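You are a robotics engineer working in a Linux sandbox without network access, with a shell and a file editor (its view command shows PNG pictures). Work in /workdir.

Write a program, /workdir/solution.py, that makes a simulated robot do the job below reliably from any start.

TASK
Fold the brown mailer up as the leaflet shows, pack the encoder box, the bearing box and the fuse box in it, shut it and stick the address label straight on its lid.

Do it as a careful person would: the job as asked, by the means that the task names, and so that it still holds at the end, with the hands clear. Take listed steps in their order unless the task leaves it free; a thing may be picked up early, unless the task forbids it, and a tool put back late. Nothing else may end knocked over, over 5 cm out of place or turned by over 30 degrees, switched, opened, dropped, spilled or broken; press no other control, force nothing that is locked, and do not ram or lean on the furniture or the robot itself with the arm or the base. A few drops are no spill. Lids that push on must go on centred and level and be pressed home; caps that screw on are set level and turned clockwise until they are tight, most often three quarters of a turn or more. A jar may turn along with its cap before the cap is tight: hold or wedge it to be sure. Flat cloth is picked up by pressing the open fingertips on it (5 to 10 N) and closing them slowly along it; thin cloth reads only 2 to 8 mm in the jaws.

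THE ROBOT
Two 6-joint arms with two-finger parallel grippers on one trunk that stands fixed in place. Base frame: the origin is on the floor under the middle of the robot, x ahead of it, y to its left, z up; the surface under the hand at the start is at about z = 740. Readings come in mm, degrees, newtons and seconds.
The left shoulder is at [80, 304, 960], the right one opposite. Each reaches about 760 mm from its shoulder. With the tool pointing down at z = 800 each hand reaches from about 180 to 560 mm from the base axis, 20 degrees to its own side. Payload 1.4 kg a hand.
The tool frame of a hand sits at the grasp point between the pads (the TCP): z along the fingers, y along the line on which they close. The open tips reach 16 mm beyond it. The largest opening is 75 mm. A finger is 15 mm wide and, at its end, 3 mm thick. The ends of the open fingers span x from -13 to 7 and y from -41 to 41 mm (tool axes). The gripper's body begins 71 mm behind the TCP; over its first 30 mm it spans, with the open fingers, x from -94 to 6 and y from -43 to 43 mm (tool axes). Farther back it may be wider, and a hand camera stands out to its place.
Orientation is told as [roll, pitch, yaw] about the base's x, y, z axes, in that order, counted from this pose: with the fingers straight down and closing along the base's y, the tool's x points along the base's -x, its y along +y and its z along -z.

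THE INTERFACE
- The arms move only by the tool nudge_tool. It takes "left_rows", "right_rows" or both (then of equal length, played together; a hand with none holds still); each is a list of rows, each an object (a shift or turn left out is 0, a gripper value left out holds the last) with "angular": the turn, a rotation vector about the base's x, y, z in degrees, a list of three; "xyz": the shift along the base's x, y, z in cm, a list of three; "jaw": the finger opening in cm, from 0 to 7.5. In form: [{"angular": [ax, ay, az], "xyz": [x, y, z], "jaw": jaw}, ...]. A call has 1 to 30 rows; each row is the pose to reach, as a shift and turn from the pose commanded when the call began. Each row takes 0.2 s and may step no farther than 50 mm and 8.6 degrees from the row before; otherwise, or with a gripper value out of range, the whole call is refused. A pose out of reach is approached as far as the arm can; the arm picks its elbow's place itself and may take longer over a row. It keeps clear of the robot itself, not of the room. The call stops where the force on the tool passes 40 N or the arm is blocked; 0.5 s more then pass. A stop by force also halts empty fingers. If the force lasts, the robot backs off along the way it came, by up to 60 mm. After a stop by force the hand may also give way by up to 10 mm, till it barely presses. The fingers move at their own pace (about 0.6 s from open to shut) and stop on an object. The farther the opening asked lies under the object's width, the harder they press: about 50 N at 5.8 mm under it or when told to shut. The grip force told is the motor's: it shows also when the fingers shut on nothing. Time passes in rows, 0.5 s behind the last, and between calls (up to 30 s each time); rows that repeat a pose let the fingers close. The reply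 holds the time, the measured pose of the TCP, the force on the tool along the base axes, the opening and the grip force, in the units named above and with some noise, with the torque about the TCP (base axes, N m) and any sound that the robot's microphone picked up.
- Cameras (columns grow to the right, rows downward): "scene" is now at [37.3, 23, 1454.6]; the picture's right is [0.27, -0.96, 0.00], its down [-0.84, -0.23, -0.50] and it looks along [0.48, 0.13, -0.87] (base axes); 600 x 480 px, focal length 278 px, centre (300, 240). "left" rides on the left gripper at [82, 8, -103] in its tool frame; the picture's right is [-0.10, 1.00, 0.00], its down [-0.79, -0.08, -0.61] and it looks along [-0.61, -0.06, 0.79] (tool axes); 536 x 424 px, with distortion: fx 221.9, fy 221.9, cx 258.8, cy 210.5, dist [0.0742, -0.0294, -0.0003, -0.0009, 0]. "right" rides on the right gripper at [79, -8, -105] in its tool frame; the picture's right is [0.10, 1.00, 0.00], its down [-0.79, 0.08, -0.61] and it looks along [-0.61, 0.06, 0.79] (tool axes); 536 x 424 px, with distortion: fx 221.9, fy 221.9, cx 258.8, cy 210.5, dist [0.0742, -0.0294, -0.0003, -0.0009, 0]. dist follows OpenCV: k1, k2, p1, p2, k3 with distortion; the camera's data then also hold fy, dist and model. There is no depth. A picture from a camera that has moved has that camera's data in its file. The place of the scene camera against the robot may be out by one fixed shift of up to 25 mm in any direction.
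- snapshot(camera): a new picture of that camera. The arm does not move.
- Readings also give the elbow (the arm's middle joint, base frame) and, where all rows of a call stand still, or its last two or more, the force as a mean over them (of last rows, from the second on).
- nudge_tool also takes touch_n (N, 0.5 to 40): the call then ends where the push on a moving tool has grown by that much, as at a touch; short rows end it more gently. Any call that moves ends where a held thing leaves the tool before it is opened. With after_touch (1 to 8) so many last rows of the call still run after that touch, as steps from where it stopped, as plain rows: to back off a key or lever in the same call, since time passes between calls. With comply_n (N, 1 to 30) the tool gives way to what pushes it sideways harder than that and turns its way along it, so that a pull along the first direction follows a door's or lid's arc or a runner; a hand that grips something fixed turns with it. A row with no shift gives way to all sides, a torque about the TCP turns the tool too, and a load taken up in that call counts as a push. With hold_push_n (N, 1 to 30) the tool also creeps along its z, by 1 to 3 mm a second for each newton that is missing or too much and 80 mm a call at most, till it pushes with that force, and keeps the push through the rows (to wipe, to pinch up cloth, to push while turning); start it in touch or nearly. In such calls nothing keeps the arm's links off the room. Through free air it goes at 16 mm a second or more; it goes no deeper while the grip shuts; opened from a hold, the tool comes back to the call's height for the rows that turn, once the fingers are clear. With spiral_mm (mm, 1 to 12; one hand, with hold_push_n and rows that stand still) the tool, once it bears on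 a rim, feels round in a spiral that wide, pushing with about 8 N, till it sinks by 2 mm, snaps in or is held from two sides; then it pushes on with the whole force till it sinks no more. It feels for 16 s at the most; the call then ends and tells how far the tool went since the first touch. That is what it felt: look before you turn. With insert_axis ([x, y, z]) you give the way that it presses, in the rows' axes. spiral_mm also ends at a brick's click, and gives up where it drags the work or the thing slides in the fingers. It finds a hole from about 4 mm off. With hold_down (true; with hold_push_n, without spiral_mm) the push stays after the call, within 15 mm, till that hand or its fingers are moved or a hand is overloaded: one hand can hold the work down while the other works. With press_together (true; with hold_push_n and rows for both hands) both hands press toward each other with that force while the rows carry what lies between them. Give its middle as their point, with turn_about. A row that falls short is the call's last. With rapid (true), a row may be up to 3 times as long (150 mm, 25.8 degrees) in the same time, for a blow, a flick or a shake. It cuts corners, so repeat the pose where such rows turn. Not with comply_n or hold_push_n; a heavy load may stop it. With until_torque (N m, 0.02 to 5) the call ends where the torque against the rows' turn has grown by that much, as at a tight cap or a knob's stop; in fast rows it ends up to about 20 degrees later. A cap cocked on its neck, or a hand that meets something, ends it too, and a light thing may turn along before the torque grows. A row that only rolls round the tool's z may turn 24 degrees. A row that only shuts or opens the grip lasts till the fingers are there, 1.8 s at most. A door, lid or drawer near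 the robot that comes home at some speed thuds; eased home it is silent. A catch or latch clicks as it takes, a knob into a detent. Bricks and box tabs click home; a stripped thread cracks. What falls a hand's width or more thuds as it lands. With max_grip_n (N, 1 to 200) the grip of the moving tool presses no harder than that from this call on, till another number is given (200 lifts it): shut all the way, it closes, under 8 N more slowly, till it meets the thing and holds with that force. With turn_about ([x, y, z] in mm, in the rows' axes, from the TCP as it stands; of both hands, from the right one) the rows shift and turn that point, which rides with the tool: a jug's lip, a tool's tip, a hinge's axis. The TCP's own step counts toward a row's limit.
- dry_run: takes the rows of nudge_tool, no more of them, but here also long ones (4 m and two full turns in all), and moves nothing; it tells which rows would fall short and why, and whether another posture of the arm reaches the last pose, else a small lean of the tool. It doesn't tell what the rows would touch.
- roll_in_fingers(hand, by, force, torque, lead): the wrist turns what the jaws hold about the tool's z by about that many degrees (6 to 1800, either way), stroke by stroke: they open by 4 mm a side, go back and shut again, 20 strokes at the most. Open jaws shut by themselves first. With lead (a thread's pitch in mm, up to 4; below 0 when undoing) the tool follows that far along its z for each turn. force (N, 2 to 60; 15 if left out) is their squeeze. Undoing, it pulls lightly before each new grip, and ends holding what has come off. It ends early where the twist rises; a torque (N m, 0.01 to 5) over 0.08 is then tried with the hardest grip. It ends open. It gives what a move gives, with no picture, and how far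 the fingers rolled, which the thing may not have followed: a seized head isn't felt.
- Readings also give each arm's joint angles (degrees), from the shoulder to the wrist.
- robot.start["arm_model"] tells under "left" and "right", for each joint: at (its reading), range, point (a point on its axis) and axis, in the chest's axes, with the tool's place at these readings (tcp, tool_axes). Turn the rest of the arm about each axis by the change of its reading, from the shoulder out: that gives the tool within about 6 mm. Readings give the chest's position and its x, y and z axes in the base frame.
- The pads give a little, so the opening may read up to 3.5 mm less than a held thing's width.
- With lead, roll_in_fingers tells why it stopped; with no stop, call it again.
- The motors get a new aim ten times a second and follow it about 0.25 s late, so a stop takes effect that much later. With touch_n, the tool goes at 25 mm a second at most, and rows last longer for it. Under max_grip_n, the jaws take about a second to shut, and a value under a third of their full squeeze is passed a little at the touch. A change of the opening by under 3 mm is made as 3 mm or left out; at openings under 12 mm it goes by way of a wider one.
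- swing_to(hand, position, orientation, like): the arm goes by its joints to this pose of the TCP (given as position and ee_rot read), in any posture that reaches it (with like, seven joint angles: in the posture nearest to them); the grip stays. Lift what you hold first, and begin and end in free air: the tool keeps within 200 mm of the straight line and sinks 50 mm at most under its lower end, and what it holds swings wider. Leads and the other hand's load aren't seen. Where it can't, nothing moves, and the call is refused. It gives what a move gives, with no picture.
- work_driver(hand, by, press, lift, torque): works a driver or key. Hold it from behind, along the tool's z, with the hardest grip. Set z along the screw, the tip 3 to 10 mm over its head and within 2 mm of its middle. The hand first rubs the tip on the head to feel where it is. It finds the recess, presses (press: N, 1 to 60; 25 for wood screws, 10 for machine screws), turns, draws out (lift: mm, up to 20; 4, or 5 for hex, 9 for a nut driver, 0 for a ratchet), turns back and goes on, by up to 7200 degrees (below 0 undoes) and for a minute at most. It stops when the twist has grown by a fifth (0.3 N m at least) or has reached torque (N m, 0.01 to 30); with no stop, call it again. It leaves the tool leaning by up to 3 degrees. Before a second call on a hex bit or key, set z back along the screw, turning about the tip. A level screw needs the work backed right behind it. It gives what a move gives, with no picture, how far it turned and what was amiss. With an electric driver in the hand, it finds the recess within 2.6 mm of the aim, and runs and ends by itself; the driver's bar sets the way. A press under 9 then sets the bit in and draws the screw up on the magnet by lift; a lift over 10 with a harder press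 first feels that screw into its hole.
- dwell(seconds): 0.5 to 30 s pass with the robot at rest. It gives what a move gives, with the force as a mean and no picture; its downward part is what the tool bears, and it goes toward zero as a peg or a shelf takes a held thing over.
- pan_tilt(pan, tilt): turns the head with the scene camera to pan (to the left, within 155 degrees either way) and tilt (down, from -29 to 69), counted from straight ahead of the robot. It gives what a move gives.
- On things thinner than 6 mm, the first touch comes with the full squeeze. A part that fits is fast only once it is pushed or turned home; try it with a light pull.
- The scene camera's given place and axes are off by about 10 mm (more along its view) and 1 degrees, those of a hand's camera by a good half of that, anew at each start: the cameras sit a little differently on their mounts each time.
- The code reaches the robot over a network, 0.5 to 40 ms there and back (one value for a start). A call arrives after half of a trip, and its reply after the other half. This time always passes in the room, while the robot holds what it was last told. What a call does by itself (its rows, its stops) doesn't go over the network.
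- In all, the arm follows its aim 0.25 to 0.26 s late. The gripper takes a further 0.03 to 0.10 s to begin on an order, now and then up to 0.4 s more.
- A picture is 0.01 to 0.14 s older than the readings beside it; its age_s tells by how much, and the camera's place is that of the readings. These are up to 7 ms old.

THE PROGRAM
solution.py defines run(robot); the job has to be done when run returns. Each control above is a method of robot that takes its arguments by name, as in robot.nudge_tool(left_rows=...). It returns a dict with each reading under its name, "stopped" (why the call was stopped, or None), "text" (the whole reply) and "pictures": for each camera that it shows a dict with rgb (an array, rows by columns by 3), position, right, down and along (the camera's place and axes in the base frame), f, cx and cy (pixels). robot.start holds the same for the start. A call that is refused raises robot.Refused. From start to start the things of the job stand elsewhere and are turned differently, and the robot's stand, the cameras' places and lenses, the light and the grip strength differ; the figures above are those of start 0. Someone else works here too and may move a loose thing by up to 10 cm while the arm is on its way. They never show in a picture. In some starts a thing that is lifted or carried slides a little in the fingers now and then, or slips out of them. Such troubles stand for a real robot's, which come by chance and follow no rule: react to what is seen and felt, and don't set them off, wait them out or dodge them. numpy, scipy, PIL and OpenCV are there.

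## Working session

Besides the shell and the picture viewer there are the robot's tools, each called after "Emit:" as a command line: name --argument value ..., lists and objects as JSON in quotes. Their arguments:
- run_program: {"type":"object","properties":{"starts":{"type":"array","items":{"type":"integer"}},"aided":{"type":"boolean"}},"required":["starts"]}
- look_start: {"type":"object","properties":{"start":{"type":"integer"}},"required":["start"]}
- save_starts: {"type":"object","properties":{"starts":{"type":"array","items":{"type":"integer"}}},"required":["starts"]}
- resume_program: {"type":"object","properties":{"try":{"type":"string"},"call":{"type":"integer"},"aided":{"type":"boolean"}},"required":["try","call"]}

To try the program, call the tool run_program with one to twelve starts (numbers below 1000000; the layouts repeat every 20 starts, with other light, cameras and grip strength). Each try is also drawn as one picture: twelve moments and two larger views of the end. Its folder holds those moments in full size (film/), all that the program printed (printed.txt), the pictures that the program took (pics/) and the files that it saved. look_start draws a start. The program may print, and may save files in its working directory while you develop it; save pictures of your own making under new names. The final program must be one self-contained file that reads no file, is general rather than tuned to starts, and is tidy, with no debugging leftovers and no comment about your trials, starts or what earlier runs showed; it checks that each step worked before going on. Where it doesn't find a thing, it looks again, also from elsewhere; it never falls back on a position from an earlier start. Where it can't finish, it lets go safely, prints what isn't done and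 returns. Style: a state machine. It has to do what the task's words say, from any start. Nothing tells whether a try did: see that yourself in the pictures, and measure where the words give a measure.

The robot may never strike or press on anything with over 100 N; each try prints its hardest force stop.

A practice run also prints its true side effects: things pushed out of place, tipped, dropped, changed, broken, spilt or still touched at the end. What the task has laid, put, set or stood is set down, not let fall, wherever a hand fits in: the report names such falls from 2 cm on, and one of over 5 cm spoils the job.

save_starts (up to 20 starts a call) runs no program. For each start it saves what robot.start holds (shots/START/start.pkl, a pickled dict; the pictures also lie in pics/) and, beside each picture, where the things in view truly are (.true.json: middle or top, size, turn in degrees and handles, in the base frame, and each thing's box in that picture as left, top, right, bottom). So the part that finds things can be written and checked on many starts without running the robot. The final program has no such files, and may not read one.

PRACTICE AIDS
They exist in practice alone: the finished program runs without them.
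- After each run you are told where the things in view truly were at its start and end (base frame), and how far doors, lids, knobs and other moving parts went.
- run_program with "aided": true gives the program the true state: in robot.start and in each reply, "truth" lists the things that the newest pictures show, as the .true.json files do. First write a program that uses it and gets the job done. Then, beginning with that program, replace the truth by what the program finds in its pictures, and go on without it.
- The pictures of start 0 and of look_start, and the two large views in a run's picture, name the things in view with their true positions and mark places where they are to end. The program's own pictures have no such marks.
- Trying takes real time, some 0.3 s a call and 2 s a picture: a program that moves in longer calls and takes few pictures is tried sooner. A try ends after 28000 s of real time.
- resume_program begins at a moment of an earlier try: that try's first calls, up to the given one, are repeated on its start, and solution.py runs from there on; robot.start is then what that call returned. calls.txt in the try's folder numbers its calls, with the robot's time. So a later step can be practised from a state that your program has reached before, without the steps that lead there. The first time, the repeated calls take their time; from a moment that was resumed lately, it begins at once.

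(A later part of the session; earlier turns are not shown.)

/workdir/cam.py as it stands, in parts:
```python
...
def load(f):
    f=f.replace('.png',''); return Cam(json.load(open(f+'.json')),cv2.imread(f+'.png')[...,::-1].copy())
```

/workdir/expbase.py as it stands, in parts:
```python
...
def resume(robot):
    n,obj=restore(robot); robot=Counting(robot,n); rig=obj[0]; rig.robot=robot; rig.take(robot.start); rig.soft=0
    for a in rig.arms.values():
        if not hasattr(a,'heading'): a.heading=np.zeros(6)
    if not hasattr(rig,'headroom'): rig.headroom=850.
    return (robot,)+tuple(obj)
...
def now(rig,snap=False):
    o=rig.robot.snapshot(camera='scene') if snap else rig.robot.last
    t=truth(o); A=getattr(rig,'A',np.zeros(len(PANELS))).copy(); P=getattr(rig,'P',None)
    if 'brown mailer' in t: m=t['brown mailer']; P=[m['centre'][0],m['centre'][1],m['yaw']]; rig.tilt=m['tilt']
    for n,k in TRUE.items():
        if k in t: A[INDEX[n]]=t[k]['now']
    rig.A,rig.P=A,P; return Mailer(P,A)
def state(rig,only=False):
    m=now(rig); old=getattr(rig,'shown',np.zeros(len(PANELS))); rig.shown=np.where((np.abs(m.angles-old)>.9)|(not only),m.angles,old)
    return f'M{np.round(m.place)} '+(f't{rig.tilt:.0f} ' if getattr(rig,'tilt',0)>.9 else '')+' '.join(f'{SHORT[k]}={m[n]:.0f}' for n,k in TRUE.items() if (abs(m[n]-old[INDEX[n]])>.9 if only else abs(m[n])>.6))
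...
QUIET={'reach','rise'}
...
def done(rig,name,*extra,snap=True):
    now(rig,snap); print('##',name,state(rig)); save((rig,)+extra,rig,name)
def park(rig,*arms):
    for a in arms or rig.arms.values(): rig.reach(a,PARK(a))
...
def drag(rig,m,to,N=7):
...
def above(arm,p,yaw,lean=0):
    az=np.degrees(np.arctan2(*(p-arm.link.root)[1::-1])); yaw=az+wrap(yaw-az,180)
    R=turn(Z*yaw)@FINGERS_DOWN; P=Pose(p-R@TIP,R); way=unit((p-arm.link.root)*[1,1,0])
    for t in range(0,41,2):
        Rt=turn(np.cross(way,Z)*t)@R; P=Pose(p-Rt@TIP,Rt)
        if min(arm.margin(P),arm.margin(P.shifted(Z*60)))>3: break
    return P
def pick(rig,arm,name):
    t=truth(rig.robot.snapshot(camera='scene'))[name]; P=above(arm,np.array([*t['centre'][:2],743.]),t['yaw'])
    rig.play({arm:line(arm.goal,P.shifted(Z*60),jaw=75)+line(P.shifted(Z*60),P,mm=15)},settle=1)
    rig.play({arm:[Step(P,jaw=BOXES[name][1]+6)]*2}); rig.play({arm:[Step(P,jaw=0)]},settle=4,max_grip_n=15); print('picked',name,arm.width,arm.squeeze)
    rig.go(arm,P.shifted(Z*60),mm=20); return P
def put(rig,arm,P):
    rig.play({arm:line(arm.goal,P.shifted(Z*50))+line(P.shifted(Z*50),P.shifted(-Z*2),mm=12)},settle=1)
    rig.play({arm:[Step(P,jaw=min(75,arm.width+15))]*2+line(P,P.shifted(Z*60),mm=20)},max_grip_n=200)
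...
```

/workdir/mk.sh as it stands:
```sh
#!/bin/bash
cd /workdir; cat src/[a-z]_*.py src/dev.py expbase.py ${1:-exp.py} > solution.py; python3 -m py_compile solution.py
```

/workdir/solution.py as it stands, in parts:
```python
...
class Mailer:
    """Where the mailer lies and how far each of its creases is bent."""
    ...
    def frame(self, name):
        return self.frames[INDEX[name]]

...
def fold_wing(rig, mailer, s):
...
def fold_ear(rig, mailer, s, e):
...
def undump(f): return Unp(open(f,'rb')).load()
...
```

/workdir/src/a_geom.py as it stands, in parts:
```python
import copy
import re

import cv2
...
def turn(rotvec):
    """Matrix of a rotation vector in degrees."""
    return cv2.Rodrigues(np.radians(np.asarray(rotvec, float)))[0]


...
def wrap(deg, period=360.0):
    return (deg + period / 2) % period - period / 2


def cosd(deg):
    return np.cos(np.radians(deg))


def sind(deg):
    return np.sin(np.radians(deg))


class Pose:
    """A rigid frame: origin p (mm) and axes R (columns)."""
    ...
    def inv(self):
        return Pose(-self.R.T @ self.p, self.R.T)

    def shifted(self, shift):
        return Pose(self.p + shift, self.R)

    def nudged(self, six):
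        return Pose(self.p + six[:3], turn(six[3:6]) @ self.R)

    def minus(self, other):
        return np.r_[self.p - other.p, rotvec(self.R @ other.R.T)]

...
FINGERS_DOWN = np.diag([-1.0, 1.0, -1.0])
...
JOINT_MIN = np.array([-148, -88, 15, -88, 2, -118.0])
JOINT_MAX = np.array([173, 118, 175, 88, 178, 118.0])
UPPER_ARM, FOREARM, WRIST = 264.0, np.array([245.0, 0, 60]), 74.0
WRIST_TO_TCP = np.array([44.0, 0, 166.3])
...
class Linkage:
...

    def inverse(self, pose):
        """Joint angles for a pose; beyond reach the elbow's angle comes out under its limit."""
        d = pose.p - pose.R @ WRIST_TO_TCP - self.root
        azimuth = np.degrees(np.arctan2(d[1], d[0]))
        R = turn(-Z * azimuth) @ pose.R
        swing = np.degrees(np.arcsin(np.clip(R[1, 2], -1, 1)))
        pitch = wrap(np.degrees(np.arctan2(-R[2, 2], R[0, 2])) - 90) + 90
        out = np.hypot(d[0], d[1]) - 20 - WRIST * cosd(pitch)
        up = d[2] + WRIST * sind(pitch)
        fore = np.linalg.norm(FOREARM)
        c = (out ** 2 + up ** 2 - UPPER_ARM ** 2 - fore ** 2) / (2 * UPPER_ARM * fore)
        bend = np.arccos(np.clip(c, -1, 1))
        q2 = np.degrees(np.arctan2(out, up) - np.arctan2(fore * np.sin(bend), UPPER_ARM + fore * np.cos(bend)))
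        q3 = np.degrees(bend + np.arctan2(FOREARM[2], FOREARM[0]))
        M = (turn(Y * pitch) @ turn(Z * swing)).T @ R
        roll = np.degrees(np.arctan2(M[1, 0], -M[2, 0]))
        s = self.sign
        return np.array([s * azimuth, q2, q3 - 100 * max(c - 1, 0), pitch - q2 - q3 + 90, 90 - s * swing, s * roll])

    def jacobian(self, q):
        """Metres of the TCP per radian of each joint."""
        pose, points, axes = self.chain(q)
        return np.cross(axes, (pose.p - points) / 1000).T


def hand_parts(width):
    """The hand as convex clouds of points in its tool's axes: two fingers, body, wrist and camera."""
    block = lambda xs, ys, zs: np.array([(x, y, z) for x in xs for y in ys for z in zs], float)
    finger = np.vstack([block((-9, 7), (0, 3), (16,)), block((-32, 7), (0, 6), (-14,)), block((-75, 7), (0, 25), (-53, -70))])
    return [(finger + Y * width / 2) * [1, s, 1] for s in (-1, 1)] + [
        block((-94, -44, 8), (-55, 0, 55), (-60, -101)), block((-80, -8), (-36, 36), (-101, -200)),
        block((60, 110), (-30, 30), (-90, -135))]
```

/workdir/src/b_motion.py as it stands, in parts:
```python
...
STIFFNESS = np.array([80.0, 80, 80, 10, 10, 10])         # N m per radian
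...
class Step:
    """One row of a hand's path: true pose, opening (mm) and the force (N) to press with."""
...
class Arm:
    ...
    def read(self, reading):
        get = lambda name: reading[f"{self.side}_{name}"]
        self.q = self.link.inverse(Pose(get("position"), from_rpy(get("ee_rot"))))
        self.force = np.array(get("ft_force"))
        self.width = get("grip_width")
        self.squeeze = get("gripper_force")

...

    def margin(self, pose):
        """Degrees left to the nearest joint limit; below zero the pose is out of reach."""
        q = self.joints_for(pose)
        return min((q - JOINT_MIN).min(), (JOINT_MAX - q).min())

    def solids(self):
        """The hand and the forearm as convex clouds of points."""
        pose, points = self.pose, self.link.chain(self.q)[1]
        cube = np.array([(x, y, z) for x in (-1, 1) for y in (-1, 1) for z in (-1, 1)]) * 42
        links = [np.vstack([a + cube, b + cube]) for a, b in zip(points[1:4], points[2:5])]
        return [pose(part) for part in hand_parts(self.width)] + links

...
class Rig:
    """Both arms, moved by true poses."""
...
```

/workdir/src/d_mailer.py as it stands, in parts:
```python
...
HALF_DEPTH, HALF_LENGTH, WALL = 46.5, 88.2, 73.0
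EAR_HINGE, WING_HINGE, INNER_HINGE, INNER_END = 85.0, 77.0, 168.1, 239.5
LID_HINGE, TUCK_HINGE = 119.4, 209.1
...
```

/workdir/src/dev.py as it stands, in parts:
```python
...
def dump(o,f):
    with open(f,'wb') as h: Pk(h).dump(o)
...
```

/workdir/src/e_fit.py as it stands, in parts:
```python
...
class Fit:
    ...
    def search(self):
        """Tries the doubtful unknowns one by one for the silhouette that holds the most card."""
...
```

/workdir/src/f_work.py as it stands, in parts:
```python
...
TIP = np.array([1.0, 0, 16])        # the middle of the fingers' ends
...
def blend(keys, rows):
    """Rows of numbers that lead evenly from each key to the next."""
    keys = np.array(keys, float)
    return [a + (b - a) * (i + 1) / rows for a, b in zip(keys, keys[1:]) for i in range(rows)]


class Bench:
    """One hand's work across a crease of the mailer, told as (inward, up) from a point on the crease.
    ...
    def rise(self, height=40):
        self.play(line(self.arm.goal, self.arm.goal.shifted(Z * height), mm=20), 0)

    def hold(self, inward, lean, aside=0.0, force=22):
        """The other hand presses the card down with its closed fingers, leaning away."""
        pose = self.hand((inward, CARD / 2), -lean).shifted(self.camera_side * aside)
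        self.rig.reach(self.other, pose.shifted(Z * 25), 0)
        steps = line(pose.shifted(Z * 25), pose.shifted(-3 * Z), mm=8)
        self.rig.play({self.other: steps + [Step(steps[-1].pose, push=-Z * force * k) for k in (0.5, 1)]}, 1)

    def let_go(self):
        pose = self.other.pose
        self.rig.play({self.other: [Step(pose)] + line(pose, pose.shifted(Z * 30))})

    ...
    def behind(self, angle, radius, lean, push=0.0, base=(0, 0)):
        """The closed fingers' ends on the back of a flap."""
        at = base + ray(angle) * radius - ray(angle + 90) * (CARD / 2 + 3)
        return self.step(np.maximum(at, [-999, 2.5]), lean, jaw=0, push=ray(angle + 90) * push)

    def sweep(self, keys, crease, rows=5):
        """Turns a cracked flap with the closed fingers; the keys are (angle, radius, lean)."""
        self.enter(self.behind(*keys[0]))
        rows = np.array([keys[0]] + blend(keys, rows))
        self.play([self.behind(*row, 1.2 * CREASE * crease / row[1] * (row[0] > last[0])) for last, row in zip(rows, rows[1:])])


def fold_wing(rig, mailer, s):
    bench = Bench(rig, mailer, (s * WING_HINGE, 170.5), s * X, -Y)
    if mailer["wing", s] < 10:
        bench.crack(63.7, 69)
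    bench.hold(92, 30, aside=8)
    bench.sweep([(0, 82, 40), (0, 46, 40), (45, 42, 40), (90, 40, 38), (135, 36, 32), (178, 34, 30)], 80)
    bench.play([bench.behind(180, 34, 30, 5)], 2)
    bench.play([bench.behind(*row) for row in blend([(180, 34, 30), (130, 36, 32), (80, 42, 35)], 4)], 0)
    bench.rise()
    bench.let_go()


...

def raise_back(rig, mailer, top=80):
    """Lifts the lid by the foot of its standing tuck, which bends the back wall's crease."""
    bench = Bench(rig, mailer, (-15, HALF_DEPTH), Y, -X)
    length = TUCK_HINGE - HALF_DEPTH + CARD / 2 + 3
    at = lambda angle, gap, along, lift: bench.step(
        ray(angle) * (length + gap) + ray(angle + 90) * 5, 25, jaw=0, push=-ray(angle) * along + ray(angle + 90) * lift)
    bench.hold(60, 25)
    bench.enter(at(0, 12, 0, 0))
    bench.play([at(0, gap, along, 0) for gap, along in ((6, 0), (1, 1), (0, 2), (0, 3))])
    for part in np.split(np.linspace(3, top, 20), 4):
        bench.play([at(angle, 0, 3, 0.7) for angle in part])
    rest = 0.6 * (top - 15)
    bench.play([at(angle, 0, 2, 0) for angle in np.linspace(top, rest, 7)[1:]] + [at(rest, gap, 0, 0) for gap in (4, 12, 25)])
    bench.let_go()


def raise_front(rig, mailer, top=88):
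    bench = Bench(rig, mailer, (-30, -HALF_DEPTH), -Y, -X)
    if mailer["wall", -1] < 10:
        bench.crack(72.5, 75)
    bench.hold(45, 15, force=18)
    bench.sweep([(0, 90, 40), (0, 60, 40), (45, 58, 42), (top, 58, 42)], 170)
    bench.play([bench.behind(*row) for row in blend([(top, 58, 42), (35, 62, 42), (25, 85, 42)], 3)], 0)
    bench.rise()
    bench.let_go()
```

Emit:
resume_program --try "089_start4" --call 32 --aided true

```text
start 4: the program ran to its end; ended at 80 s after 19 calls; force stops 0; side effects: parcel lid is still touched; parcel left dust is still touched; picture: runs/090_start4/film.png
truly, at the start (base frame, mm): brown mailer middle [381.0, 39.0, 741.0], turned -94.0 degrees; encoder box middle [578.0, 373.0, 748.0], turned 28.0 degrees; brown mailer inside top [385.0, 39.0, 743.0], turned -94.0 degrees; bearing box middle [576.0, 457.0, 748.0], turned 180.0 degrees; fuse box middle [517.0, 258.0, 748.0], turned -120.0 degrees; address label middle [377.0, -287.0, 815.0], turned -67.0 degrees; label feeder middle [420.0, -268.0, 777.0], turned -67.0 degrees; brown mailer right inner wall middle [368.0, -165.0, 741.0], turned to -0.0 degrees (shut 90.0, open 0.0); brown mailer right wall top middle [371.0, -126.0, 741.0], turned to -0.0 degrees (shut 90.0, open 0.0); brown mailer right outer wall middle [373.0, -86.0, 741.0], turned to -0.0 degrees (shut 90.0, open 0.0); brown mailer right front ear middle [293.0, -61.0, 741.0], turned to -0.0 degrees (shut 90.0, open 0.0); brown mailer right back ear middle [456.0, -71.0, 741.0], turned to 0.0 degrees (shut 90.0, open 0.0); brown mailer left inner wall middle [394.0, 242.0, 741.0], turned to -0.0 degrees (shut 90.0, open 0.0); brown mailer right lid wing middle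 [537.0, -74.0, 741.0], turned to 0.0 degrees (shut 90.0, open 0.0)
truly, at the end (base frame, mm): brown mailer middle [287.0, 59.0, 742.0], turned -92.0 degrees; encoder box middle [578.0, 373.0, 748.0], turned 28.0 degrees; brown mailer inside top [291.0, 59.0, 743.0], turned -92.0 degrees; bearing box middle [576.0, 457.0, 748.0], turned 180.0 degrees; fuse box middle [323.0, 530.0, 748.0], turned -154.0 degrees; address label middle [377.0, -287.0, 815.0], turned -67.0 degrees; brown mailer left lid wing middle [454.0, 156.0, 742.0], turned to 1.2 degrees (shut 90.0, open 0.0); brown mailer left back ear middle [373.0, 161.0, 742.0], turned to 0.2 degrees (shut 90.0, open 0.0); brown mailer right back ear middle [364.0, -50.0, 742.0], turned to 0.0 degrees (shut 90.0, open 0.0); brown mailer lid middle [451.0, 52.0, 741.0], turned to 0.0 degrees (shut 90.0, open 0.0); brown mailer right outer wall middle [282.0, -66.0, 742.0], turned to -0.0 degrees (shut 90.0, open 0.0); brown mailer tuck flap middle [529.0, 49.0, 742.0], turned to 0.1 degrees (shut 90.0, open 0.0); brown mailer right wall top middle [280.0, -106.0, 742.0], turned to -0.0 degrees (shut 90.0, open 0.0); brown mailer right lid wing middle [446.0, -51.0, 742.0], turned to 0.1 degrees (shut 90.0, open 0.0); brown mailer back wall middle [370.0, 56.0, 742.0], turned to -0.0 degrees (shut 90.0, open 0.0); brown mailer right inner wall middle [279.0, -145.0, 742.0], turned to 0.0 degrees (shut 90.0, open 0.0)
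truly, parts that move: brown mailer right inner wall turns from 90 (shut) to 0 (open) degrees: -0 at the start, -0 to -0 on the way, 0 at the end; brown mailer right wall top turns from 90 (shut) to 0 (open) degrees: -0 at the start, -0 to -0 on the way, -0 at the end; brown mailer right outer wall turns from 90 (shut) to 0 (open) degrees: -0 at the start, -0 to -0 on the way, -0 at the end; brown mailer right front ear turns from 90 (shut) to 0 (open) degrees: -0 at the start, -0 to -0 on the way, 0 at the end; brown mailer right back ear turns from 90 (shut) to 0 (open) degrees: 0 at the start, -0.1 to 0 on the way, 0 at the end; brown mailer left inner wall turns from 90 (shut) to 0 (open) degrees: -0 at the start, -0 to -0 on the way, -0 at the end; brown mailer right lid wing turns from 90 (shut) to 0 (open) degrees: 0 at the start, 0 to 0.1 on the way, 0.1 at the end; brown mailer left wall top turns from 90 (shut) to 0 (open) degrees: -0 at the start, -0 to 0.3 on the way, 0.3 at the end
restored /workdir/runs/089_start4/ck_32_cal.pkl 3.9
[34] pick: l[-229.1  119.5   -2.6] e[-1.1 -0.8 -2.6] w75 M[381.  39. -94.] 
[35] pick: l[-229.2  117.7   -4.2] e[-1.1 -2.5 -4.2] w48 M[381.  39. -94.] 
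[36] pick: l[-228.3  118.2   -3.4] e[-0.4 -2.1 -3.4] w42 M[381.  39. -94.] 
picked fuse box 41.5 14.8
[37] pick: l[-229.1  123.3   61.3] e[-1.1  2.6  1.3] w42 M[381.  39. -94.] 
[38] put: l[-487.6  -88.3   -1.8] e[-1.4 -3.1  0.2] w42 M[381.  39. -94.] 
[39] put: l[-487.1  -83.3   61. ] e[-0.7  1.7  1. ] w56 M[381.  39. -94.] 
[42] drag: l[-127.3   30.1   68.5] e[ 2.7  0.  -1.5] w0 r[109.6  67.2  68.7] e[-0.4 -2.8 -1.3] w0 M[381.  39. -94.] 
[43] drag: l[-129.5   30.8    0.8] e[0.6 0.8 2.8] w0 r[109.8  67.3  -1.5] e[-0.2 -2.6  0.5] w0 M[381.  39. -94.] 
[44] drag: l[-132.7   26.1    0.6] e[2.4 8.  2.5] w0 r[106.8  59.8   0.2] e[ 2.7 -1.9  2.3] w0 M[290.  65. -91.] 
[45] drag: l[-128.9   37.9   76.3] e[ 3.6 11.   5.6] w0 r[101.5  71.6  78.8] e[-4.8 11.   8.4] w0 M[290.  65. -91.] 
## dragged M[290.  65. -91.] 
== checkpoint dragged: call 46 t=70.7
[48] enter: l[-112.5  170.2   11.6] e[ 1.8 -0.3 -1.6] w69 M[290.  65. -91.] 
[49] crack: l[-105.2  171.     0.7] e[ 6.2 -0.6 -0.5] w69 M[287.  59. -92.] 
[50] crack: l[-105.2  171.4   -1.5] e[-0.2 -0.2  0.2] w69 M[287.  59. -92.] 
[51] crack: l[-105.6  171.2    0.4] e[-2.  -0.2 -0.1] w67 M[287.  59. -92.] Lw=1
OUT OF REACH crack left -24.0 [462.8 139.3 777.3] [ 30.1  89.3  -9.  105.  124.1  38.6]
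aborted
```

```bash
cd /workdir && cat > exp.py <<'EOF'
def rows(cmd,poses): return [{"xyz":(p.minus(cmd)[:3]/10).tolist(),"angular":p.minus(cmd)[3:].tolist()} for p in poses]
def main(robot):
    rig=Rig(robot); L,R=rig.left,rig.right; out=[]; k=0
    for yaw in (-90,-45,0,45):
      for back in (-15,0,20,40):
        for side in (-42,0,42):
          for z in (700,750,800):
            Rr=turn(-X*side)@turn(-Y*back)@turn(Z*yaw)@FINGERS_DOWN
            xs=[x for x in np.arange(440,90,-12.) ]
            P=[Pose(np.array([x,200,z])-Rr@TIP,Rr) for x in xs]
            ok=[L.margin(p)>4 for p in P]; P=[p for p,o in zip(P,ok) if o][:29]
            if len(P)<3: continue
            o=robot.dry_run(left_rows=rows(L.command,[P[0].shifted(Z*100)]+P)); k+=1
            if k in(1,20): print(o['text'][:900],{a:b for a,b in o.items() if a not in('text','pictures')})
            out.append((yaw,back,side,z,[(p.p,p.R) for p in P],o['text']))
    pickle.dump(out,open('shelf.pkl','wb')); print(len(out))
EOF
./mk.sh
```

```text
(no output)
```

Emit:
run_program --starts '[4]' --aided true

```text
start 4: the program ran to its end; ended at 6 s after 144 calls; force stops 0; side effects: none; picture: runs/091_start4/film.png
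truly, at the start (base frame, mm): brown mailer middle [381.0, 39.0, 741.0], turned -94.0 degrees; encoder box middle [578.0, 373.0, 748.0], turned 28.0 degrees; brown mailer inside top [385.0, 39.0, 743.0], turned -94.0 degrees; bearing box middle [576.0, 457.0, 748.0], turned 180.0 degrees; fuse box middle [517.0, 258.0, 748.0], turned -120.0 degrees; address label middle [377.0, -287.0, 815.0], turned -67.0 degrees; label feeder middle [420.0, -268.0, 777.0], turned -67.0 degrees; brown mailer right inner wall middle [368.0, -165.0, 741.0], turned to -0.0 degrees (shut 90.0, open 0.0); brown mailer right wall top middle [371.0, -126.0, 741.0], turned to -0.0 degrees (shut 90.0, open 0.0); brown mailer right outer wall middle [373.0, -86.0, 741.0], turned to -0.0 degrees (shut 90.0, open 0.0); brown mailer right front ear middle [293.0, -61.0, 741.0], turned to -0.0 degrees (shut 90.0, open 0.0); brown mailer right back ear middle [456.0, -71.0, 741.0], turned to 0.0 degrees (shut 90.0, open 0.0); brown mailer left inner wall middle [394.0, 242.0, 741.0], turned to -0.0 degrees (shut 90.0, open 0.0); brown mailer right lid wing middle [537.0, -74.0, 741.0], turned to 0.0 degrees (shut 90.0, open 0.0)
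truly, at the end (base frame, mm): brown mailer middle [381.0, 39.0, 741.0], turned -94.0 degrees; encoder box middle [578.0, 373.0, 748.0], turned 28.0 degrees; brown mailer inside top [385.0, 39.0, 743.0], turned -94.0 degrees; bearing box middle [576.0, 457.0, 748.0], turned 180.0 degrees; fuse box middle [517.0, 258.0, 748.0], turned -120.0 degrees; address label middle [377.0, -287.0, 815.0], turned -67.0 degrees; label feeder middle [420.0, -268.0, 777.0], turned -67.0 degrees; brown mailer right inner wall middle [368.0, -165.0, 741.0], turned to -0.0 degrees (shut 90.0, open 0.0); brown mailer right wall top middle [371.0, -126.0, 741.0], turned to -0.0 degrees (shut 90.0, open 0.0); brown mailer right outer wall middle [373.0, -86.0, 741.0], turned to -0.0 degrees (shut 90.0, open 0.0); brown mailer right front ear middle [293.0, -61.0, 741.0], turned to -0.0 degrees (shut 90.0, open 0.0); brown mailer right back ear middle [456.0, -71.0, 741.0], turned to 0.0 degrees (shut 90.0, open 0.0); brown mailer left inner wall middle [394.0, 242.0, 741.0], turned to -0.0 degrees (shut 90.0, open 0.0); brown mailer right lid wing middle [537.0, -74.0, 741.0], turned to 0.0 degrees (shut 90.0, open 0.0)
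truly, parts that move: brown mailer right inner wall turns from 90 (shut) to 0 (open) degrees: -0 at the start, -0 to -0 on the way, -0 at the end; brown mailer right wall top turns from 90 (shut) to 0 (open) degrees: -0 at the start, -0 to -0 on the way, -0 at the end; brown mailer right outer wall turns from 90 (shut) to 0 (open) degrees: -0 at the start, -0 to -0 on the way, -0 at the end; brown mailer right front ear turns from 90 (shut) to 0 (open) degrees: -0 at the start, -0 to -0 on the way, -0 at the end; brown mailer right back ear turns from 90 (shut) to 0 (open) degrees: 0 at the start, 0 to 0 on the way, 0 at the end; brown mailer left inner wall turns from 90 (shut) to 0 (open) degrees: -0 at the start, -0 to -0 on the way, -0 at the end; brown mailer right lid wing turns from 90 (shut) to 0 (open) degrees: 0 at the start, 0 to 0 on the way, 0 at the end
ose from here)", 'truth': [{'name': 'brown mailer', 'centre': [381.0, 39.0, 741.0], 'size': [176.0, 93.0, 3.0], 'yaw': -94.0, 'tilt': 0, 'foot_top_z': [740.0, 743.0]}, {'name': 'encoder box', 'centre': [578.0, 373.0, 748.0], 'size': [85.0, 52.0, 16.0], 'yaw': 28.0, 'tilt': 0, 'foot_top_z': [740.0, 756.0]}, {'name': 'brown mailer inside', 'top': [385.0, 39.0, 743.0], 'size': [132.0, 66.0], 'yaw': -94.0}, {'name': 'bearing box', 'centre': [576.0, 457.0, 748.0], 'size': [75.0, 48.0, 16.0], 'yaw': 180.0, 'tilt': 0, 'foot_top_z': [740.0, 756.0]}, {'name': 'fuse box', 'centre': [517.0, 258.0, 748.0], 'size': [65.0, 42.0, 16.0], 'yaw': -120.0, 'tilt': 0, 'foot_top_z': [740.0, 756.0]}, {'name': 'address label', 'centre': [377.0, -287.0, 815.0], 'size': [55.0, 72.0, 0.0], 'yaw': -67.0, 'tilt': 0, 'foot_top_z': [815.0, 816.0]}, {'name': 'label feeder', 'centre': [420.0, -268.0, 777.0], 'size': [120.0, 118.0, 75.0],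 'yaw': -67.0, 'tilt': 0, 'foot_top_z': [740.0, 815.0]}, {'name': 'brown mailer right inner wall', 'centre': [368.0, -165.0, 741.0], 'handles': [[367.0, -193.0, 741.0]], 'moves': 'turns', 'axis': [-1.0, 0.06, 0.0], 'pivot': [371.0, -129.0, 741.0], 'now': -0.0, 'shut_open': [90.0, 0.0]}, {'name': 'brown mailer right wall top', 'centre': [371.0, -126.0, 741.0], 'moves': 'turns', 'axis': [-1.0, 0.06, 0.0], 'pivot': [371.0, -122.0, 741.0], 'now': -0.0, 'shut_open': [90.0, 0.0]}, {'name': 'brown mailer right outer wall', 'centre': [373.0, -86.0, 741.0], 'moves': 'turns', 'axis': [-1.0, 0.06, 0.0], 'pivot': [376.0, -49.0, 741.0], 'now': -0.0, 'shut_open': [90.0, 0.0]}, {'name': 'brown mailer right front ear', 'centre': [293.0, -61.0, 741.0], 'handles': [[296.0, -76.0, 741.0]], 'moves': 'turns', 'axis': [-1.0, 0.06, 0.0], 'pivot': [292.0, -41.0, 741.0], 'now': -0.0, 'shut_open': [90.0, 0.0]}, {'name': 'brown mailer right back ear', 'centre': [456.0, -71.0, 741.0], 'handles': [[451.0, -85.0, 741.0]], 'moves': 'turns', 'axis': [-1.0, 0.06, 0.0], 'pivot': [459.0, -51.0, 741.0], 'now': 0.0, 'shut_open': [90.0, 0.0]}, {'name': 'brown mailer left inner wall', 'centre': [394.0, 242.0, 741.0], 'handles': [[395.0, 271.0, 741.0]], 'moves': 'turns', 'axis': [1.0, -0.06, 0.0], 'pivot': [391.0, 207.0, 741.0], 'now': -0.0, 'shut_open': [90.0, 0.0]}, {'name': 'brown mailer right lid wing', 'centre': [537.0, -74.0, 741.0], 'handles': [[542.0, -104.0, 741.0]], 'moves': 'turns', 'axis': [-1.0, 0.06, 0.0], 'pivot': [539.0, -48.0, 741.0], 'now': 0.0, 'shut_open': [90.0, 0.0]}]}
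144
```

```bash
cd /workdir && python3 - <<'EOF'
import pickle,re,numpy as np
o=pickle.load(open('runs/091_start4/shelf.pkl','rb'))
print(o[0][5][:600]); print(o[20][5][:600])
from collections import defaultdict
T=defaultdict(list)
for yaw,back,side,z,P,t in o:
    m=re.search(r'row (\d+)',t); 
    tipx=[p[0]+(R@[1,0,16])[0] for p,R in P]
    T[yaw,back,side].append(f'{tipx[int(m.group(1))-2]:4.0f}{"b" if "body" in t else "?"}' if m else f'<{tipx[-1]:3.0f} ')
for k in T: print(k,*T[k])
EOF
```

```text
left hand would fall short: row 1, 22, 23, 24, 25, 26 (row 1: joint 4 at its end (1 is at the shoulder); short by 11.0 mm and 2.0 degrees; no clear posture reaches the last pose from here; it does with the tool turned by [0.0, 22.0, 20.0] degrees about the base axes)
left hand would fall short: row 18, 19, 20, 21, 22, 23, 24, 25, 26, 27, 28, 29, 30 (row 18: the arm would meet the robot's body; short by 5.0 mm and 0.0 degrees; no clear posture reaches the last pose from here)
(-90, -15, -42)   92?   92?   92?
(-90, -15, 0)  200b  200b  104?
(-90, -15, 42)  200b  200b  200b
(-90, 0, -42)  188b  224b  104?
(-90, 0, 0)  200b  224b  212b
(-90, 0, 42)  224b  224b  224b
(-90, 20, -42)  248b  248b  248b
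(-90, 20, 0)  248b  248b  248b
(-90, 20, 42) <284  <284  <272 
(-90, 40, -42)  320b  308b  296b
(-90, 40, 0)  308b  284b  260b
(-90, 40, 42)  104b   92?  104?
(-45, -15, -42)   92?   92?   92?
(-45, -15, 0)  188b  188b  104?
(-45, -15, 42)  176b  188b  104?
(-45, 0, -42)  224b  104?   92?
(-45, 0, 0)  224b  200b  200b
(-45, 0, 42)  188b  224b  224b
(-45, 20, -42)  272b  224b  224b
(-45, 20, 0)  272b  272b  224b
(-45, 20, 42) <248   272b  272b
(-45, 40, -42)  296b  296b  248b
(-45, 40, 0)  284b  296b  296b
(-45, 40, 42) <356  <332  <332 
(0, -15, -42)   92?   92?   92?
(0, -15, 0)  212b  152b  104?
(0, -15, 42)  212b  212b  104?
(0, 0, -42)  260b  104?   92?
(0, 0, 0)  260b  176b  164b
(0, 0, 42)  260b  260b  200b
(0, 20, -42)  284b  296b  200b
(0, 20, 0)  296b  296b  200b
(0, 20, 42)  224b  296b  296b
(0, 40, -42)  272b  320b  320b
(0, 40, 0)  272b  320b  320b
(0, 40, 42) <344   320b  320b
(45, -15, -42)   92?   92?   92?
(45, -15, 0)  200b  188b  104?
(45, -15, 42)  200b  176b  104?
(45, 0, -42)  200b  236b  128?
(45, 0, 0)  236b  200b  200b
(45, 0, 42)  236b  188b  200b
(45, 20, -42)  224b  284b  284b
(45, 20, 0)  284b  284b  224b
(45, 20, 42)  284b  272b  224b
(45, 40, -42)  284b  284b  308b
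(45, 40, 0) <296   308b  308b
(45, 40, 42)  164b  128b <332 
```

```bash
cd /workdir && cat > t1.py <<'EOF'
from solution import *
o=pickle.load(open('runs/091_start4/shelf.pkl','rb')); D=[]
for yaw,back,side,z,P,t in o:
    m=re.search(r'row (\d+)',t)
    if m and 'body' in t and int(m.group(1))>2:
        p,R=P[int(m.group(1))-2]; s=float(re.search(r'short by ([\d.]+)',t).group(1))
        if p[0]>140: D.append((p+[min(s,12),0,0],R,(yaw,back,side,z)))
C=np.array([[80,0,-105.],[-44,0,-90],[-44,0,-166],[-44,0,-240]])
def first(x):
    x0,z1=x[:2]; r=x[2:6]; c=C.copy(); c[0,[0,2]]=x[6:8]; c[3,2]=x[8]; out=[]
    for p,R,_ in D:
        q=c@R.T+p; dz=np.maximum(q[:,2]-z1,0); reach=np.where(dz<r,np.sqrt(np.maximum(r*r-dz*dz,0)),-1e3*0-(dz-r)*8)
        out.append((x0+reach-q[:,0]).max())
    return np.array(out)
x=np.array([140,825,30,55,45,45,80,-105,-240.])
f=least_squares(first,x,loss='soft_l1',f_scale=4); print(f.x); e=first(f.x); print(np.percentile(e,[0,5,25,50,75,95,100]),len(e))
print([(D[i][2],round(e[i])) for i in np.argsort(e)[:8]])
EOF
python3 t1.py
```

```text
[ 167.4  882.8   -0.    62.4  -19.3   10.4   97.7 -120.1 -203.5]
[-20.4 -14.1  -4.6  -0.3   5.9  49.5 131.2] 105
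[((-45, -15, 0, 750), -20), ((45, -15, 0, 750), -20), ((0, 0, 42, 800), -18), ((-45, 0, 0, 800), -15), ((45, 0, 0, 800), -14), ((45, -15, 42, 750), -14), ((45, 0, 42, 800), -13), ((45, 20, 0, 750), -13)]
```

```bash
cd /workdir && cat >> t1.py <<'EOF'
H=np.vstack(hand_parts(40)[2:]); H=np.vstack([H,[[x,y,z] for x in(-84,-4) for y in(-40,40) for z in(-135,-170)]])
for x0,z1 in((150,840),(155,840),(155,850),(160,835),(160,845),(150,860),(145,870)):
    e=np.array([ (x0-(H@R.T+p)[(H@R.T+p)[:,2]<z1,0]).max(initial=-300) for p,R,_ in D]); print(x0,z1,np.percentile(e,[0,5,10,25,50,75,95]),[D[i][2] for i in np.argsort(e)[:5]])
EOF
python3 t1.py | tail -7
```

```text
150 840 [-300.  -300.   -39.7  -19.3   -2.9    8.5   48.5] [(-90, 0, 0, 800), (-90, 20, 0, 800), (-45, 20, 0, 800), (-45, 0, 0, 800), (0, 0, 0, 800)]
155 840 [-300.  -300.   -34.7  -14.3    2.1   13.5   53.5] [(-90, 0, 0, 800), (-90, 20, 0, 800), (-45, 20, 0, 800), (-45, 0, 0, 800), (0, 0, 0, 800)]
155 850 [-300.  -300.   -34.2  -13.2    4.4   17.3   53.5] [(-90, 0, 0, 800), (-90, 20, 0, 800), (-45, 20, 0, 800), (-45, 0, 0, 800), (0, 0, 0, 800)]
160 835 [-300.  -300.   -36.6  -10.9    7.1   18.5   58.5] [(-90, 0, 0, 800), (-90, 20, 0, 800), (-45, 20, 0, 800), (-45, 0, 0, 800), (0, 0, 0, 800)]
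160 845 [-300.  -300.   -29.2   -8.8    8.    22.3   58.5] [(-90, 0, 0, 800), (-90, 20, 0, 800), (-45, 20, 0, 800), (-45, 0, 0, 800), (0, 0, 0, 800)]
150 860 [-300.   -48.6  -23.3   -7.     1.6   14.4   55.5] [(-90, 0, 0, 800), (-45, 0, 0, 800), (0, 0, 0, 800), (0, 20, 0, 800), (45, 0, 0, 800)]
145 870 [-300.   -28.9  -27.8   -7.9   -1.6   13.    59.4] [(-90, 0, 0, 800), (-45, 0, 0, 800), (0, 0, 0, 800), (45, 0, 0, 800), (-90, 20, 0, 800)]
```

```bash
cd /workdir && python3 - <<'EOF'
s=open('src/a_geom.py').read()
old=s[s.index("    def inverse(self, pose):"):s.index("    def jacobian(self, q):")]
new='''    def inverse(self, pose):
        """Joint angles for a pose, or a stack of poses; beyond reach the elbow's angle comes out under its limit."""
        x, y, up = np.moveaxis(pose.p - pose.R @ WRIST_TO_TCP - self.root, -1, 0)
        azimuth = np.degrees(np.arctan2(y, x))
        along, across = pose.R[..., 2], pose.R[..., 0]
        ahead = lambda v: v[..., 0] * cosd(azimuth) + v[..., 1] * sind(azimuth)
        aside = lambda v: v[..., 1] * cosd(azimuth) - v[..., 0] * sind(azimuth)
        swing = np.degrees(np.arcsin(np.clip(aside(along), -1, 1)))
        pitch = wrap(np.degrees(np.arctan2(-along[..., 2], ahead(along))) - 90) + 90
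        out = np.hypot(x, y) - 20 - WRIST * cosd(pitch)
        up = up + WRIST * sind(pitch)
        fore = np.linalg.norm(FOREARM)
        c = (out ** 2 + up ** 2 - UPPER_ARM ** 2 - fore ** 2) / (2 * UPPER_ARM * fore)
        bend = np.arccos(np.clip(c, -1, 1))
        q2 = np.degrees(np.arctan2(out, up) - np.arctan2(fore * np.sin(bend), UPPER_ARM + fore * np.cos(bend)))
        q3 = np.degrees(bend + np.arctan2(FOREARM[2], FOREARM[0]))
        forward = ahead(across) * cosd(pitch) - across[..., 2] * sind(pitch)
        upward = ahead(across) * sind(pitch) + across[..., 2] * cosd(pitch)
        roll = np.degrees(np.arctan2(aside(across) * cosd(swing) - forward * sind(swing), -upward))
        s = self.sign
        return np.stack([s * azimuth, q2, q3 - 100 * np.maximum(c - 1, 0), pitch - q2 - q3 + 90, 90 - s * swing, s * roll], -1)

'''
open('src/a_geom.py','w').write(s.replace(old,new).replace("import re\n","import re\n"))
s=open('src/b_motion.py').read()
old=s[s.index("    def margin(self, pose):"):s.index("    def solids(self):")]
new='''    def margin(self, pose):
        """Degrees left to the nearest joint limit, for a pose or a stack of poses; below zero it is out of reach."""
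        root = self.root(self.errors).inv()
        q = self.link.inverse(Pose(root(pose.p), root.R @ pose.R)) - self.errors[:6]
        return np.minimum(q - JOINT_MIN, JOINT_MAX - q).min(-1)

'''
open('src/b_motion.py','w').write(s.replace(old,new))
EOF
cat > src/g_plan.py <<'EOF'

# ------------------------------------------------ where to put the mailer

HAND_POINTS = np.vstack(hand_parts(60)[2:])
CAMERA_POINTS = np.arange(len(HAND_POINTS)) >= len(HAND_POINTS) - len(hand_parts(60)[-1])


def clear_of_trunk(points):
    """Whether a hand, given by its HAND_POINTS along the last axis but one, keeps off the robot's own shelf."""
    low = points[..., 2] < np.where(CAMERA_POINTS, 855, 900)
    return (points[..., 0] > np.where(low, 165, 70)).all(-1)


def yielded(step):
    """Roughly the pose that has to be commanded for a step's push."""
    twist = np.cross(step.pose.R @ WRIST_TO_TCP / 1000, step.push) / STIFFNESS[-1]
    return step.pose.nudged(np.r_[2 * step.push + np.cross(twist, step.pose.R @ WRIST_TO_TCP), np.degrees(twist)])


def thinned(poses, mm=14.0, deg=6.0):
    kept = []
    for pose in poses:
        if not any(np.linalg.norm(pose.p - k.p) < mm and np.trace(pose.R.T @ k.R) > 1 + 2 * cosd(deg) for k in kept):
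            kept.append(pose)
    return kept


class Sketch:
    """Stands in for the rig and only notes the steps that some work on the mailer takes, in the mailer's frame."""

    class Hand:
        def __init__(self, side):
            self.side, self.steps, self.width = side, [], 0.0

    def __init__(self, work, mailer):
        self.left, self.right = self.Hand("left"), self.Hand("right")
        work(self, Mailer((0, 0, 0), mailer.angles))

    def reach(self, arm, pose, jaw=None):
        self.play({arm: [Step(pose, jaw)]})

    def play(self, paths, settle=0, **options):
        for arm, steps in paths.items():
            for step in steps:
                arm.width = arm.width if step.jaw is None else step.jaw
                arm.steps.append(Step(step.pose, arm.width, step.push))
            arm.pose = arm.goal = steps[-1].pose
        return True


def placed(places, points):
    """Points of the mailer's frame for each of many places (x, y, yaw)."""
    c, s = cosd(places[:, 2:]), sind(places[:, 2:])
    x, y, z = np.asarray(points, float).T
    return np.stack([places[:, :1] + c * x - s * y, places[:, 1:2] + s * x + c * y, z + 0 * c], -1)


def reach_left(arm, steps, places):
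    """For each place of the mailer, the degrees that the arm has to spare over the steps."""
    spare = np.full(len(places), 30.0)
    turns = Rotation.from_euler("z", places[:, 2:], degrees=True).as_matrix()
    for pose in thinned([yielded(step) for step in steps] + [step.pose for step in steps]):
        live = np.nonzero(spare > 0)[0]
        margin = arm.margin(Pose(placed(places[live], [pose.p])[:, 0], turns[live] @ pose.R))
        spare[live] = np.minimum(spare[live], np.where(clear_of_trunk(placed(places[live], pose(HAND_POINTS))), margin, -1))
    return spare
EOF
cat > t1.py <<'EOF'
from solution import *
import time
rig=undump(glob.glob('runs/089*/ck_32_cal.pkl')[0])[-1][0]
q=np.array([20,30,80,40,70,-30.]); print([a.link.inverse(a.link.forward(q)) for a in rig.arms.values()])
def regions(name,work,m,yaws,xs=np.arange(520,239,-20),ys=np.arange(340,-221,-20)):
    t=time.time(); sk=Sketch(work,m); P=np.array([(x,y,w) for x in xs for w in yaws for y in ys],float)
    sp=np.minimum(*[reach_left(rig.arms[h.side],h.steps,P) for h in(sk.left,sk.right)]).reshape(len(xs),len(yaws),len(ys))
    print(name,yaws,'y',ys[0],ys[-1],round(time.time()-t,1))
    for x,r in zip(xs,sp):
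        if r.max()>0: print(x,'|'.join(''.join('.' if v<2 else 'o' if v<8 else '#' for v in w) for w in r))
if __name__=='__main__':
    m=Mailer((0,0,0))
    regions('Lwing',lambda r,m:fold_wing(r,m,-1),m,[-135,-112,-90,-68,-45])
    regions('Lfe',lambda r,m:fold_ear(r,m,-1,-1),m,[-135,-112,-90,-68,-45])
    regions('Lbe',lambda r,m:fold_ear(r,m,-1,1),m,[-135,-112,-90,-68,-45])
    regions('tuck',fold_tuck,m,[-45,-22,0,22,45])
    regions('back',raise_back,m,[-45,-22,0,22,45])
    regions('front',raise_front,m,[-45,-22,0,22,45])
EOF
./mk.sh; python3 t1.py
```

```text
[array([ 20.,  30.,  80.,  40.,  70., -30.]), array([ 20.,  30.,  80.,  40.,  70., -30.])]
Lwing [-135, -112, -90, -68, -45] y 340 -220 0.0
300 .............................|.............................|.........o...................|.............................|.............................
280 .............................|.............................|........##o..................|.............................|.............................
260 .............................|.............................|.......####o.................|.............................|.............................
240 .............................|...........ooo...............|......######o................|............oo...............|.............................
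Lfe [-135, -112, -90, -68, -45] y 340 -220 0.0
520 .............................|.............................|........###o.................|.............................|.............................
500 .............................|.............................|.......#####o................|.............................|.............................
480 .............................|...............ooo...........|......#######o...............|.............................|.............................
460 .............................|............oo####o..........|.....########oo..............|........oo...................|.............................
440 .............................|..........oo#######..........|.....#########o..............|......o###o..................|.............................
420 .............................|........oo#########o.........|....###########o.............|.............................|.............................
400 .............................|.......oo##########o.........|...############oo............|.............................|.............................
380 .............................|.............................|...#############o............|.............................|.............................
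360 .............................|.............................|..##############oo...........|.............................|.............................
Lbe [-135, -112, -90, -68, -45] y 340 -220 0.0
380 .............................|.............................|.........#o..................|.............................|.............................
360 .............................|.............................|........###o.................|.............................|.............................
340 .............................|..............o..............|.......#####o................|.............................|.............................
320 .............................|..........ooo##..............|......#######o...............|...........oo................|.............................
300 .............................|........oo#####o.............|.....########oo..............|..........##oo...............|.............................
280 .............................|......oo########o............|.....#########o..............|.............................|.............................
260 .............................|.....oo#########o............|....###########o.............|.............................|.............................
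240 .............................|...oo############o...........|...############oo............|.............................|.............................
tuck [-45, -22, 0, 22, 45] y 340 -220 0.0
480 .............................|.............................|................o............|.............................|.............................
460 .............................|.............................|...............##o...........|...............oo............|.............................
440 .............................|.............................|..............####o..........|..............##oo...........|.............................
420 .............................|.............................|.............######o.........|.............................|.............................
400 .............................|.............................|............########o........|.............................|.............................
380 .............................|.............................|...........##########o.......|.............................|.............................
360 .............................|....................ooo......|...........##########oo......|.............................|.............................
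340 .............................|.................ooo###o.....|..........############o......|.............................|.............................
320 .............................|...............oo#######o....|.........#############oo.....|.............................|.............................
300 .............................|..............oo########o....|.........##############o.....|.............................|.............................
280 .............................|............oo###########o...|.............................|.............................|.............................
back [-45, -22, 0, 22, 45] y 340 -220 0.0
520 .............................|.............................|.............................|....................#####....|.............................
500 .............................|.............................|............o#####oo.........|.................#########o..|..........................ooo
480 .............................|.............................|..........o###########.......|...............#############.|.....................o#######
460 .............................|.............................|.........###############.....|.............################|.............................
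440 .............................|.............................|........##################...|............#################|.............................
420 .............................|.............................|.......####################..|..........###################|.............................
400 .............................|...............oooooo........|......######################.|.........####################|.............................
380 .............................|...........oooo#######o......|......#######################|.............................|.............................
360 .............................|.........ooo############o....|.....########################|.............................|.............................
340 .............................|.......ooo################o..|....#########################|.............................|.............................
320 .............................|.....ooo###################o.|....#########################|.............................|.............................
300 .............................|.............................|...##########################|.............................|.............................
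front [-45, -22, 0, 22, 45] y 340 -220 0.0
480 .............................|.............................|.............................|.............................|.............................
460 .............................|.............................|.....................o.......|..................###oo......|.............................
440 .............................|.............................|....................o##......|.................#######.....|.............................
420 .............................|.............................|...................o####.....|................o########....|.............................
400 .............................|.....................o#......|..................oo#####....|................##########...|.............................
380 .............................|.............................|..................o#######...|...............o###########..|.............................
360 .............................|.............................|.................o#########..|...............o###########o.|.............................
340 .............................|.............................|.................o#########..|..............o#############.|............oo#####oooooo....
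320 .............................|.............................|................o###########.|..............o##############|............############oooo.
```

```bash
cd /workdir && python3 - <<'EOF'
s=open('src/f_work.py').read()
old=s[s.index("def fold_wing(rig"):]
new='''def bench_for(rig, mailer, flap):
    """The bench at a flap's crease, the flap's length and the opening that spans it."""
    kind, s, e = (*flap, 0, 0)[:3] if isinstance(flap, tuple) else (flap, 1, 0)
    hinge, out, camera_side, length, width = {
        "wing": ((s * WING_HINGE, 170.5), s * X, -Y, 63.7, 69),
        "ear": ((s * EAR_HINGE, e * 80), s * X, -Y, 41.7, 52),
        "inner": ((s * INNER_HINGE, -24), s * X, s * Y, 71.3, 74),
        "tuck": ((-15, TUCK_HINGE), Y, -X, 65.9, 70),
        "wall": ((-30, s * HALF_DEPTH), s * Y, -X, 72.5, 75)}[kind]
    return Bench(rig, mailer, hinge, out, camera_side), length, width


def crack(rig, mailer, flap, swap):
    bench, length, width = bench_for(rig, mailer, flap)
    if swap:
        bench.arm = bench.other
    bench.crack(length, width)


def fold_wing(rig, mailer, s):
    bench = bench_for(rig, mailer, ("wing", s))[0]
    bench.hold(92, 30, aside=8)
    bench.sweep([(0, 82, 40), (0, 46, 40), (45, 42, 40), (90, 40, 38), (135, 36, 32), (178, 34, 30)], 80)
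    bench.play([bench.behind(180, 34, 30, 5)], 2)
    bench.play([bench.behind(*row) for row in blend([(180, 34, 30), (130, 36, 32), (80, 42, 35)], 4)], 0)
    bench.rise()
    bench.let_go()


def fold_ear(rig, mailer, s, e):
    bench = bench_for(rig, mailer, ("ear", s, e))[0]
    bench.hold(115, 25)
    bench.sweep([(0, 60, 40), (0, 34, 40), (45, 31, 40), (85, 30, 35), (115, 30, 30)], 68)
    bench.play([bench.behind(*row) for row in blend([(115, 30, 30), (45, 34, 35)], 4)], 0)
    bench.rise()
    bench.let_go()


def fold_tuck(rig, mailer):
    bench = bench_for(rig, mailer, "tuck")[0]
    bench.hold(72, 36)
    bench.sweep([(0, 84, 40), (0, 50, 40), (45, 48, 40), (90, 44, 40), (135, 38, 36), (178, 32, 34)], 144)
    bench.play([bench.behind(180, 32, 34, 7)], 2)
    bench.play([bench.behind(*row) for row in blend([(180, 32, 34), (130, 36, 34), (80, 42, 35)], 4)], 0)
    bench.rise()
    bench.let_go()


'''+s[s.index("def raise_back(rig"):].replace('''    bench = Bench(rig, mailer, (-30, -HALF_DEPTH), -Y, -X)
    if mailer["wall", -1] < 10:
        bench.crack(72.5, 75)
''','''    bench = bench_for(rig, mailer, ("wall", -1))[0]
''')
open('src/f_work.py','w').write(s.replace(old,new))
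s=open('t1.py').read()
s=s[:s.index("    regions('Lwing'")]+'''    Y_=[-135,-112,-90,-68,-45]
    regions('Lwing crack by R',lambda r,m:crack(r,m,('wing',-1),1),m,Y_)
    regions('Lwing',lambda r,m:fold_wing(r,m,-1),m,Y_)
    regions('Lfe crack by R',lambda r,m:crack(r,m,('ear',-1,-1),1),m,Y_)
    regions('Lfe',lambda r,m:fold_ear(r,m,-1,-1),m,Y_)
'''
open('t1.py','w').write(s)
EOF
./mk.sh; python3 t1.py
```

```text
[array([ 20.,  30.,  80.,  40.,  70., -30.]), array([ 20.,  30.,  80.,  40.,  70., -30.])]
Lwing crack by R [-135, -112, -90, -68, -45] y 340 -220 0.0
360 .............................|.............................|.............................|...........................o#|..........................o##
340 ........................o####|.............................|............................#|..........................###|........................#####
320 .....................########|..........................###|..........................###|.........................####|.......................######
300 ..................o##########|.......................o#####|.........................####|........................#####|......................o######
280 ................o############|......................#######|.......................######|.......................######|......................#######
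260 ...............##############|....................#########|......................#######|......................#######|.....................########
240 ..............###############|...................##########|.....................########|......................#######|.....................########
Lwing [-135, -112, -90, -68, -45] y 340 -220 0.0
360 .............................|.............................|..............o#.............|.........................####|.............................
340 .............................|.............................|............########.........|.....................########|...........................o#
320 .............................|.............................|...........###########.......|..................o##########|........................#####
300 .............................|.............................|.........###############.....|................#############|.............................
280 .............................|.............................|........##################...|...............##############|.............................
260 .............................|.............................|.......####################..|.............################|.............................
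240 .............................|...........oo#######o........|......######################.|............#################|.............................
Lfe crack by R [-135, -112, -90, -68, -45] y 340 -220 0.0
520 .............................|..........................o##|......................o######|...................##########|................#############
500 .............................|.........................####|.....................########|..................###########|..............###############
480 ...........................##|.......................o#####|....................#########|.................############|..............###############
460 .........................####|......................#######|...................o#########|................#############|.............################
440 .......................o#####|.....................########|...................##########|................#############|............o################
420 ......................#######|....................#########|..................###########|...............##############|............#################
400 .....................########|...................o#########|.................############|...............##############|.............................
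380 ....................#########|..................o##########|.................############|.............................|.............................
360 ...................##########|..................###########|................#############|.............................|.............................
340 ..................###########|.............................|.............................|.............................|.............................
Lfe [-135, -112, -90, -68, -45] y 340 -220 0.0
520 .............................|.............................|........####################.|............#################|...................o#########
500 .............................|.............................|.......######################|..........###################|................#############
480 .............................|...............ooo######o....|......#######################|.........####################|.............................
460 .............................|............oo#############..|.....########################|........#####################|.............................
440 .............................|..........oo################.|.....########################|......o######################|.............................
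420 .............................|........oo###################|....#########################|.............................|.............................
400 .............................|.......oo####################|...##########################|.............................|.............................
380 .............................|.............................|...##########################|.............................|.............................
360 .............................|.............................|..###########################|.............................|.............................
```

```bash
cd /workdir && cat > exp.py <<'EOF'
def main(robot):
    robot,rig,*_=resume(robot); L,R=rig.left,rig.right
    P=pick(rig,L,'fuse box'); put(rig,L,above(L,np.array([300,560,743.]),-155)); park(rig,L)
    QUIET.update(['drag'])
    for w in (-50,-10,4): drag(rig,now(rig,1),(370,10,w)); print(state(rig))
    done(rig,'dragged')
    crack(rig,now(rig),'tuck',0); done(rig,'tc')
    fold_tuck(rig,now(rig)); done(rig,'tuck')
    raise_back(rig,now(rig)); done(rig,'back')
EOF
./mk.sh
```

```text
(no output)
```

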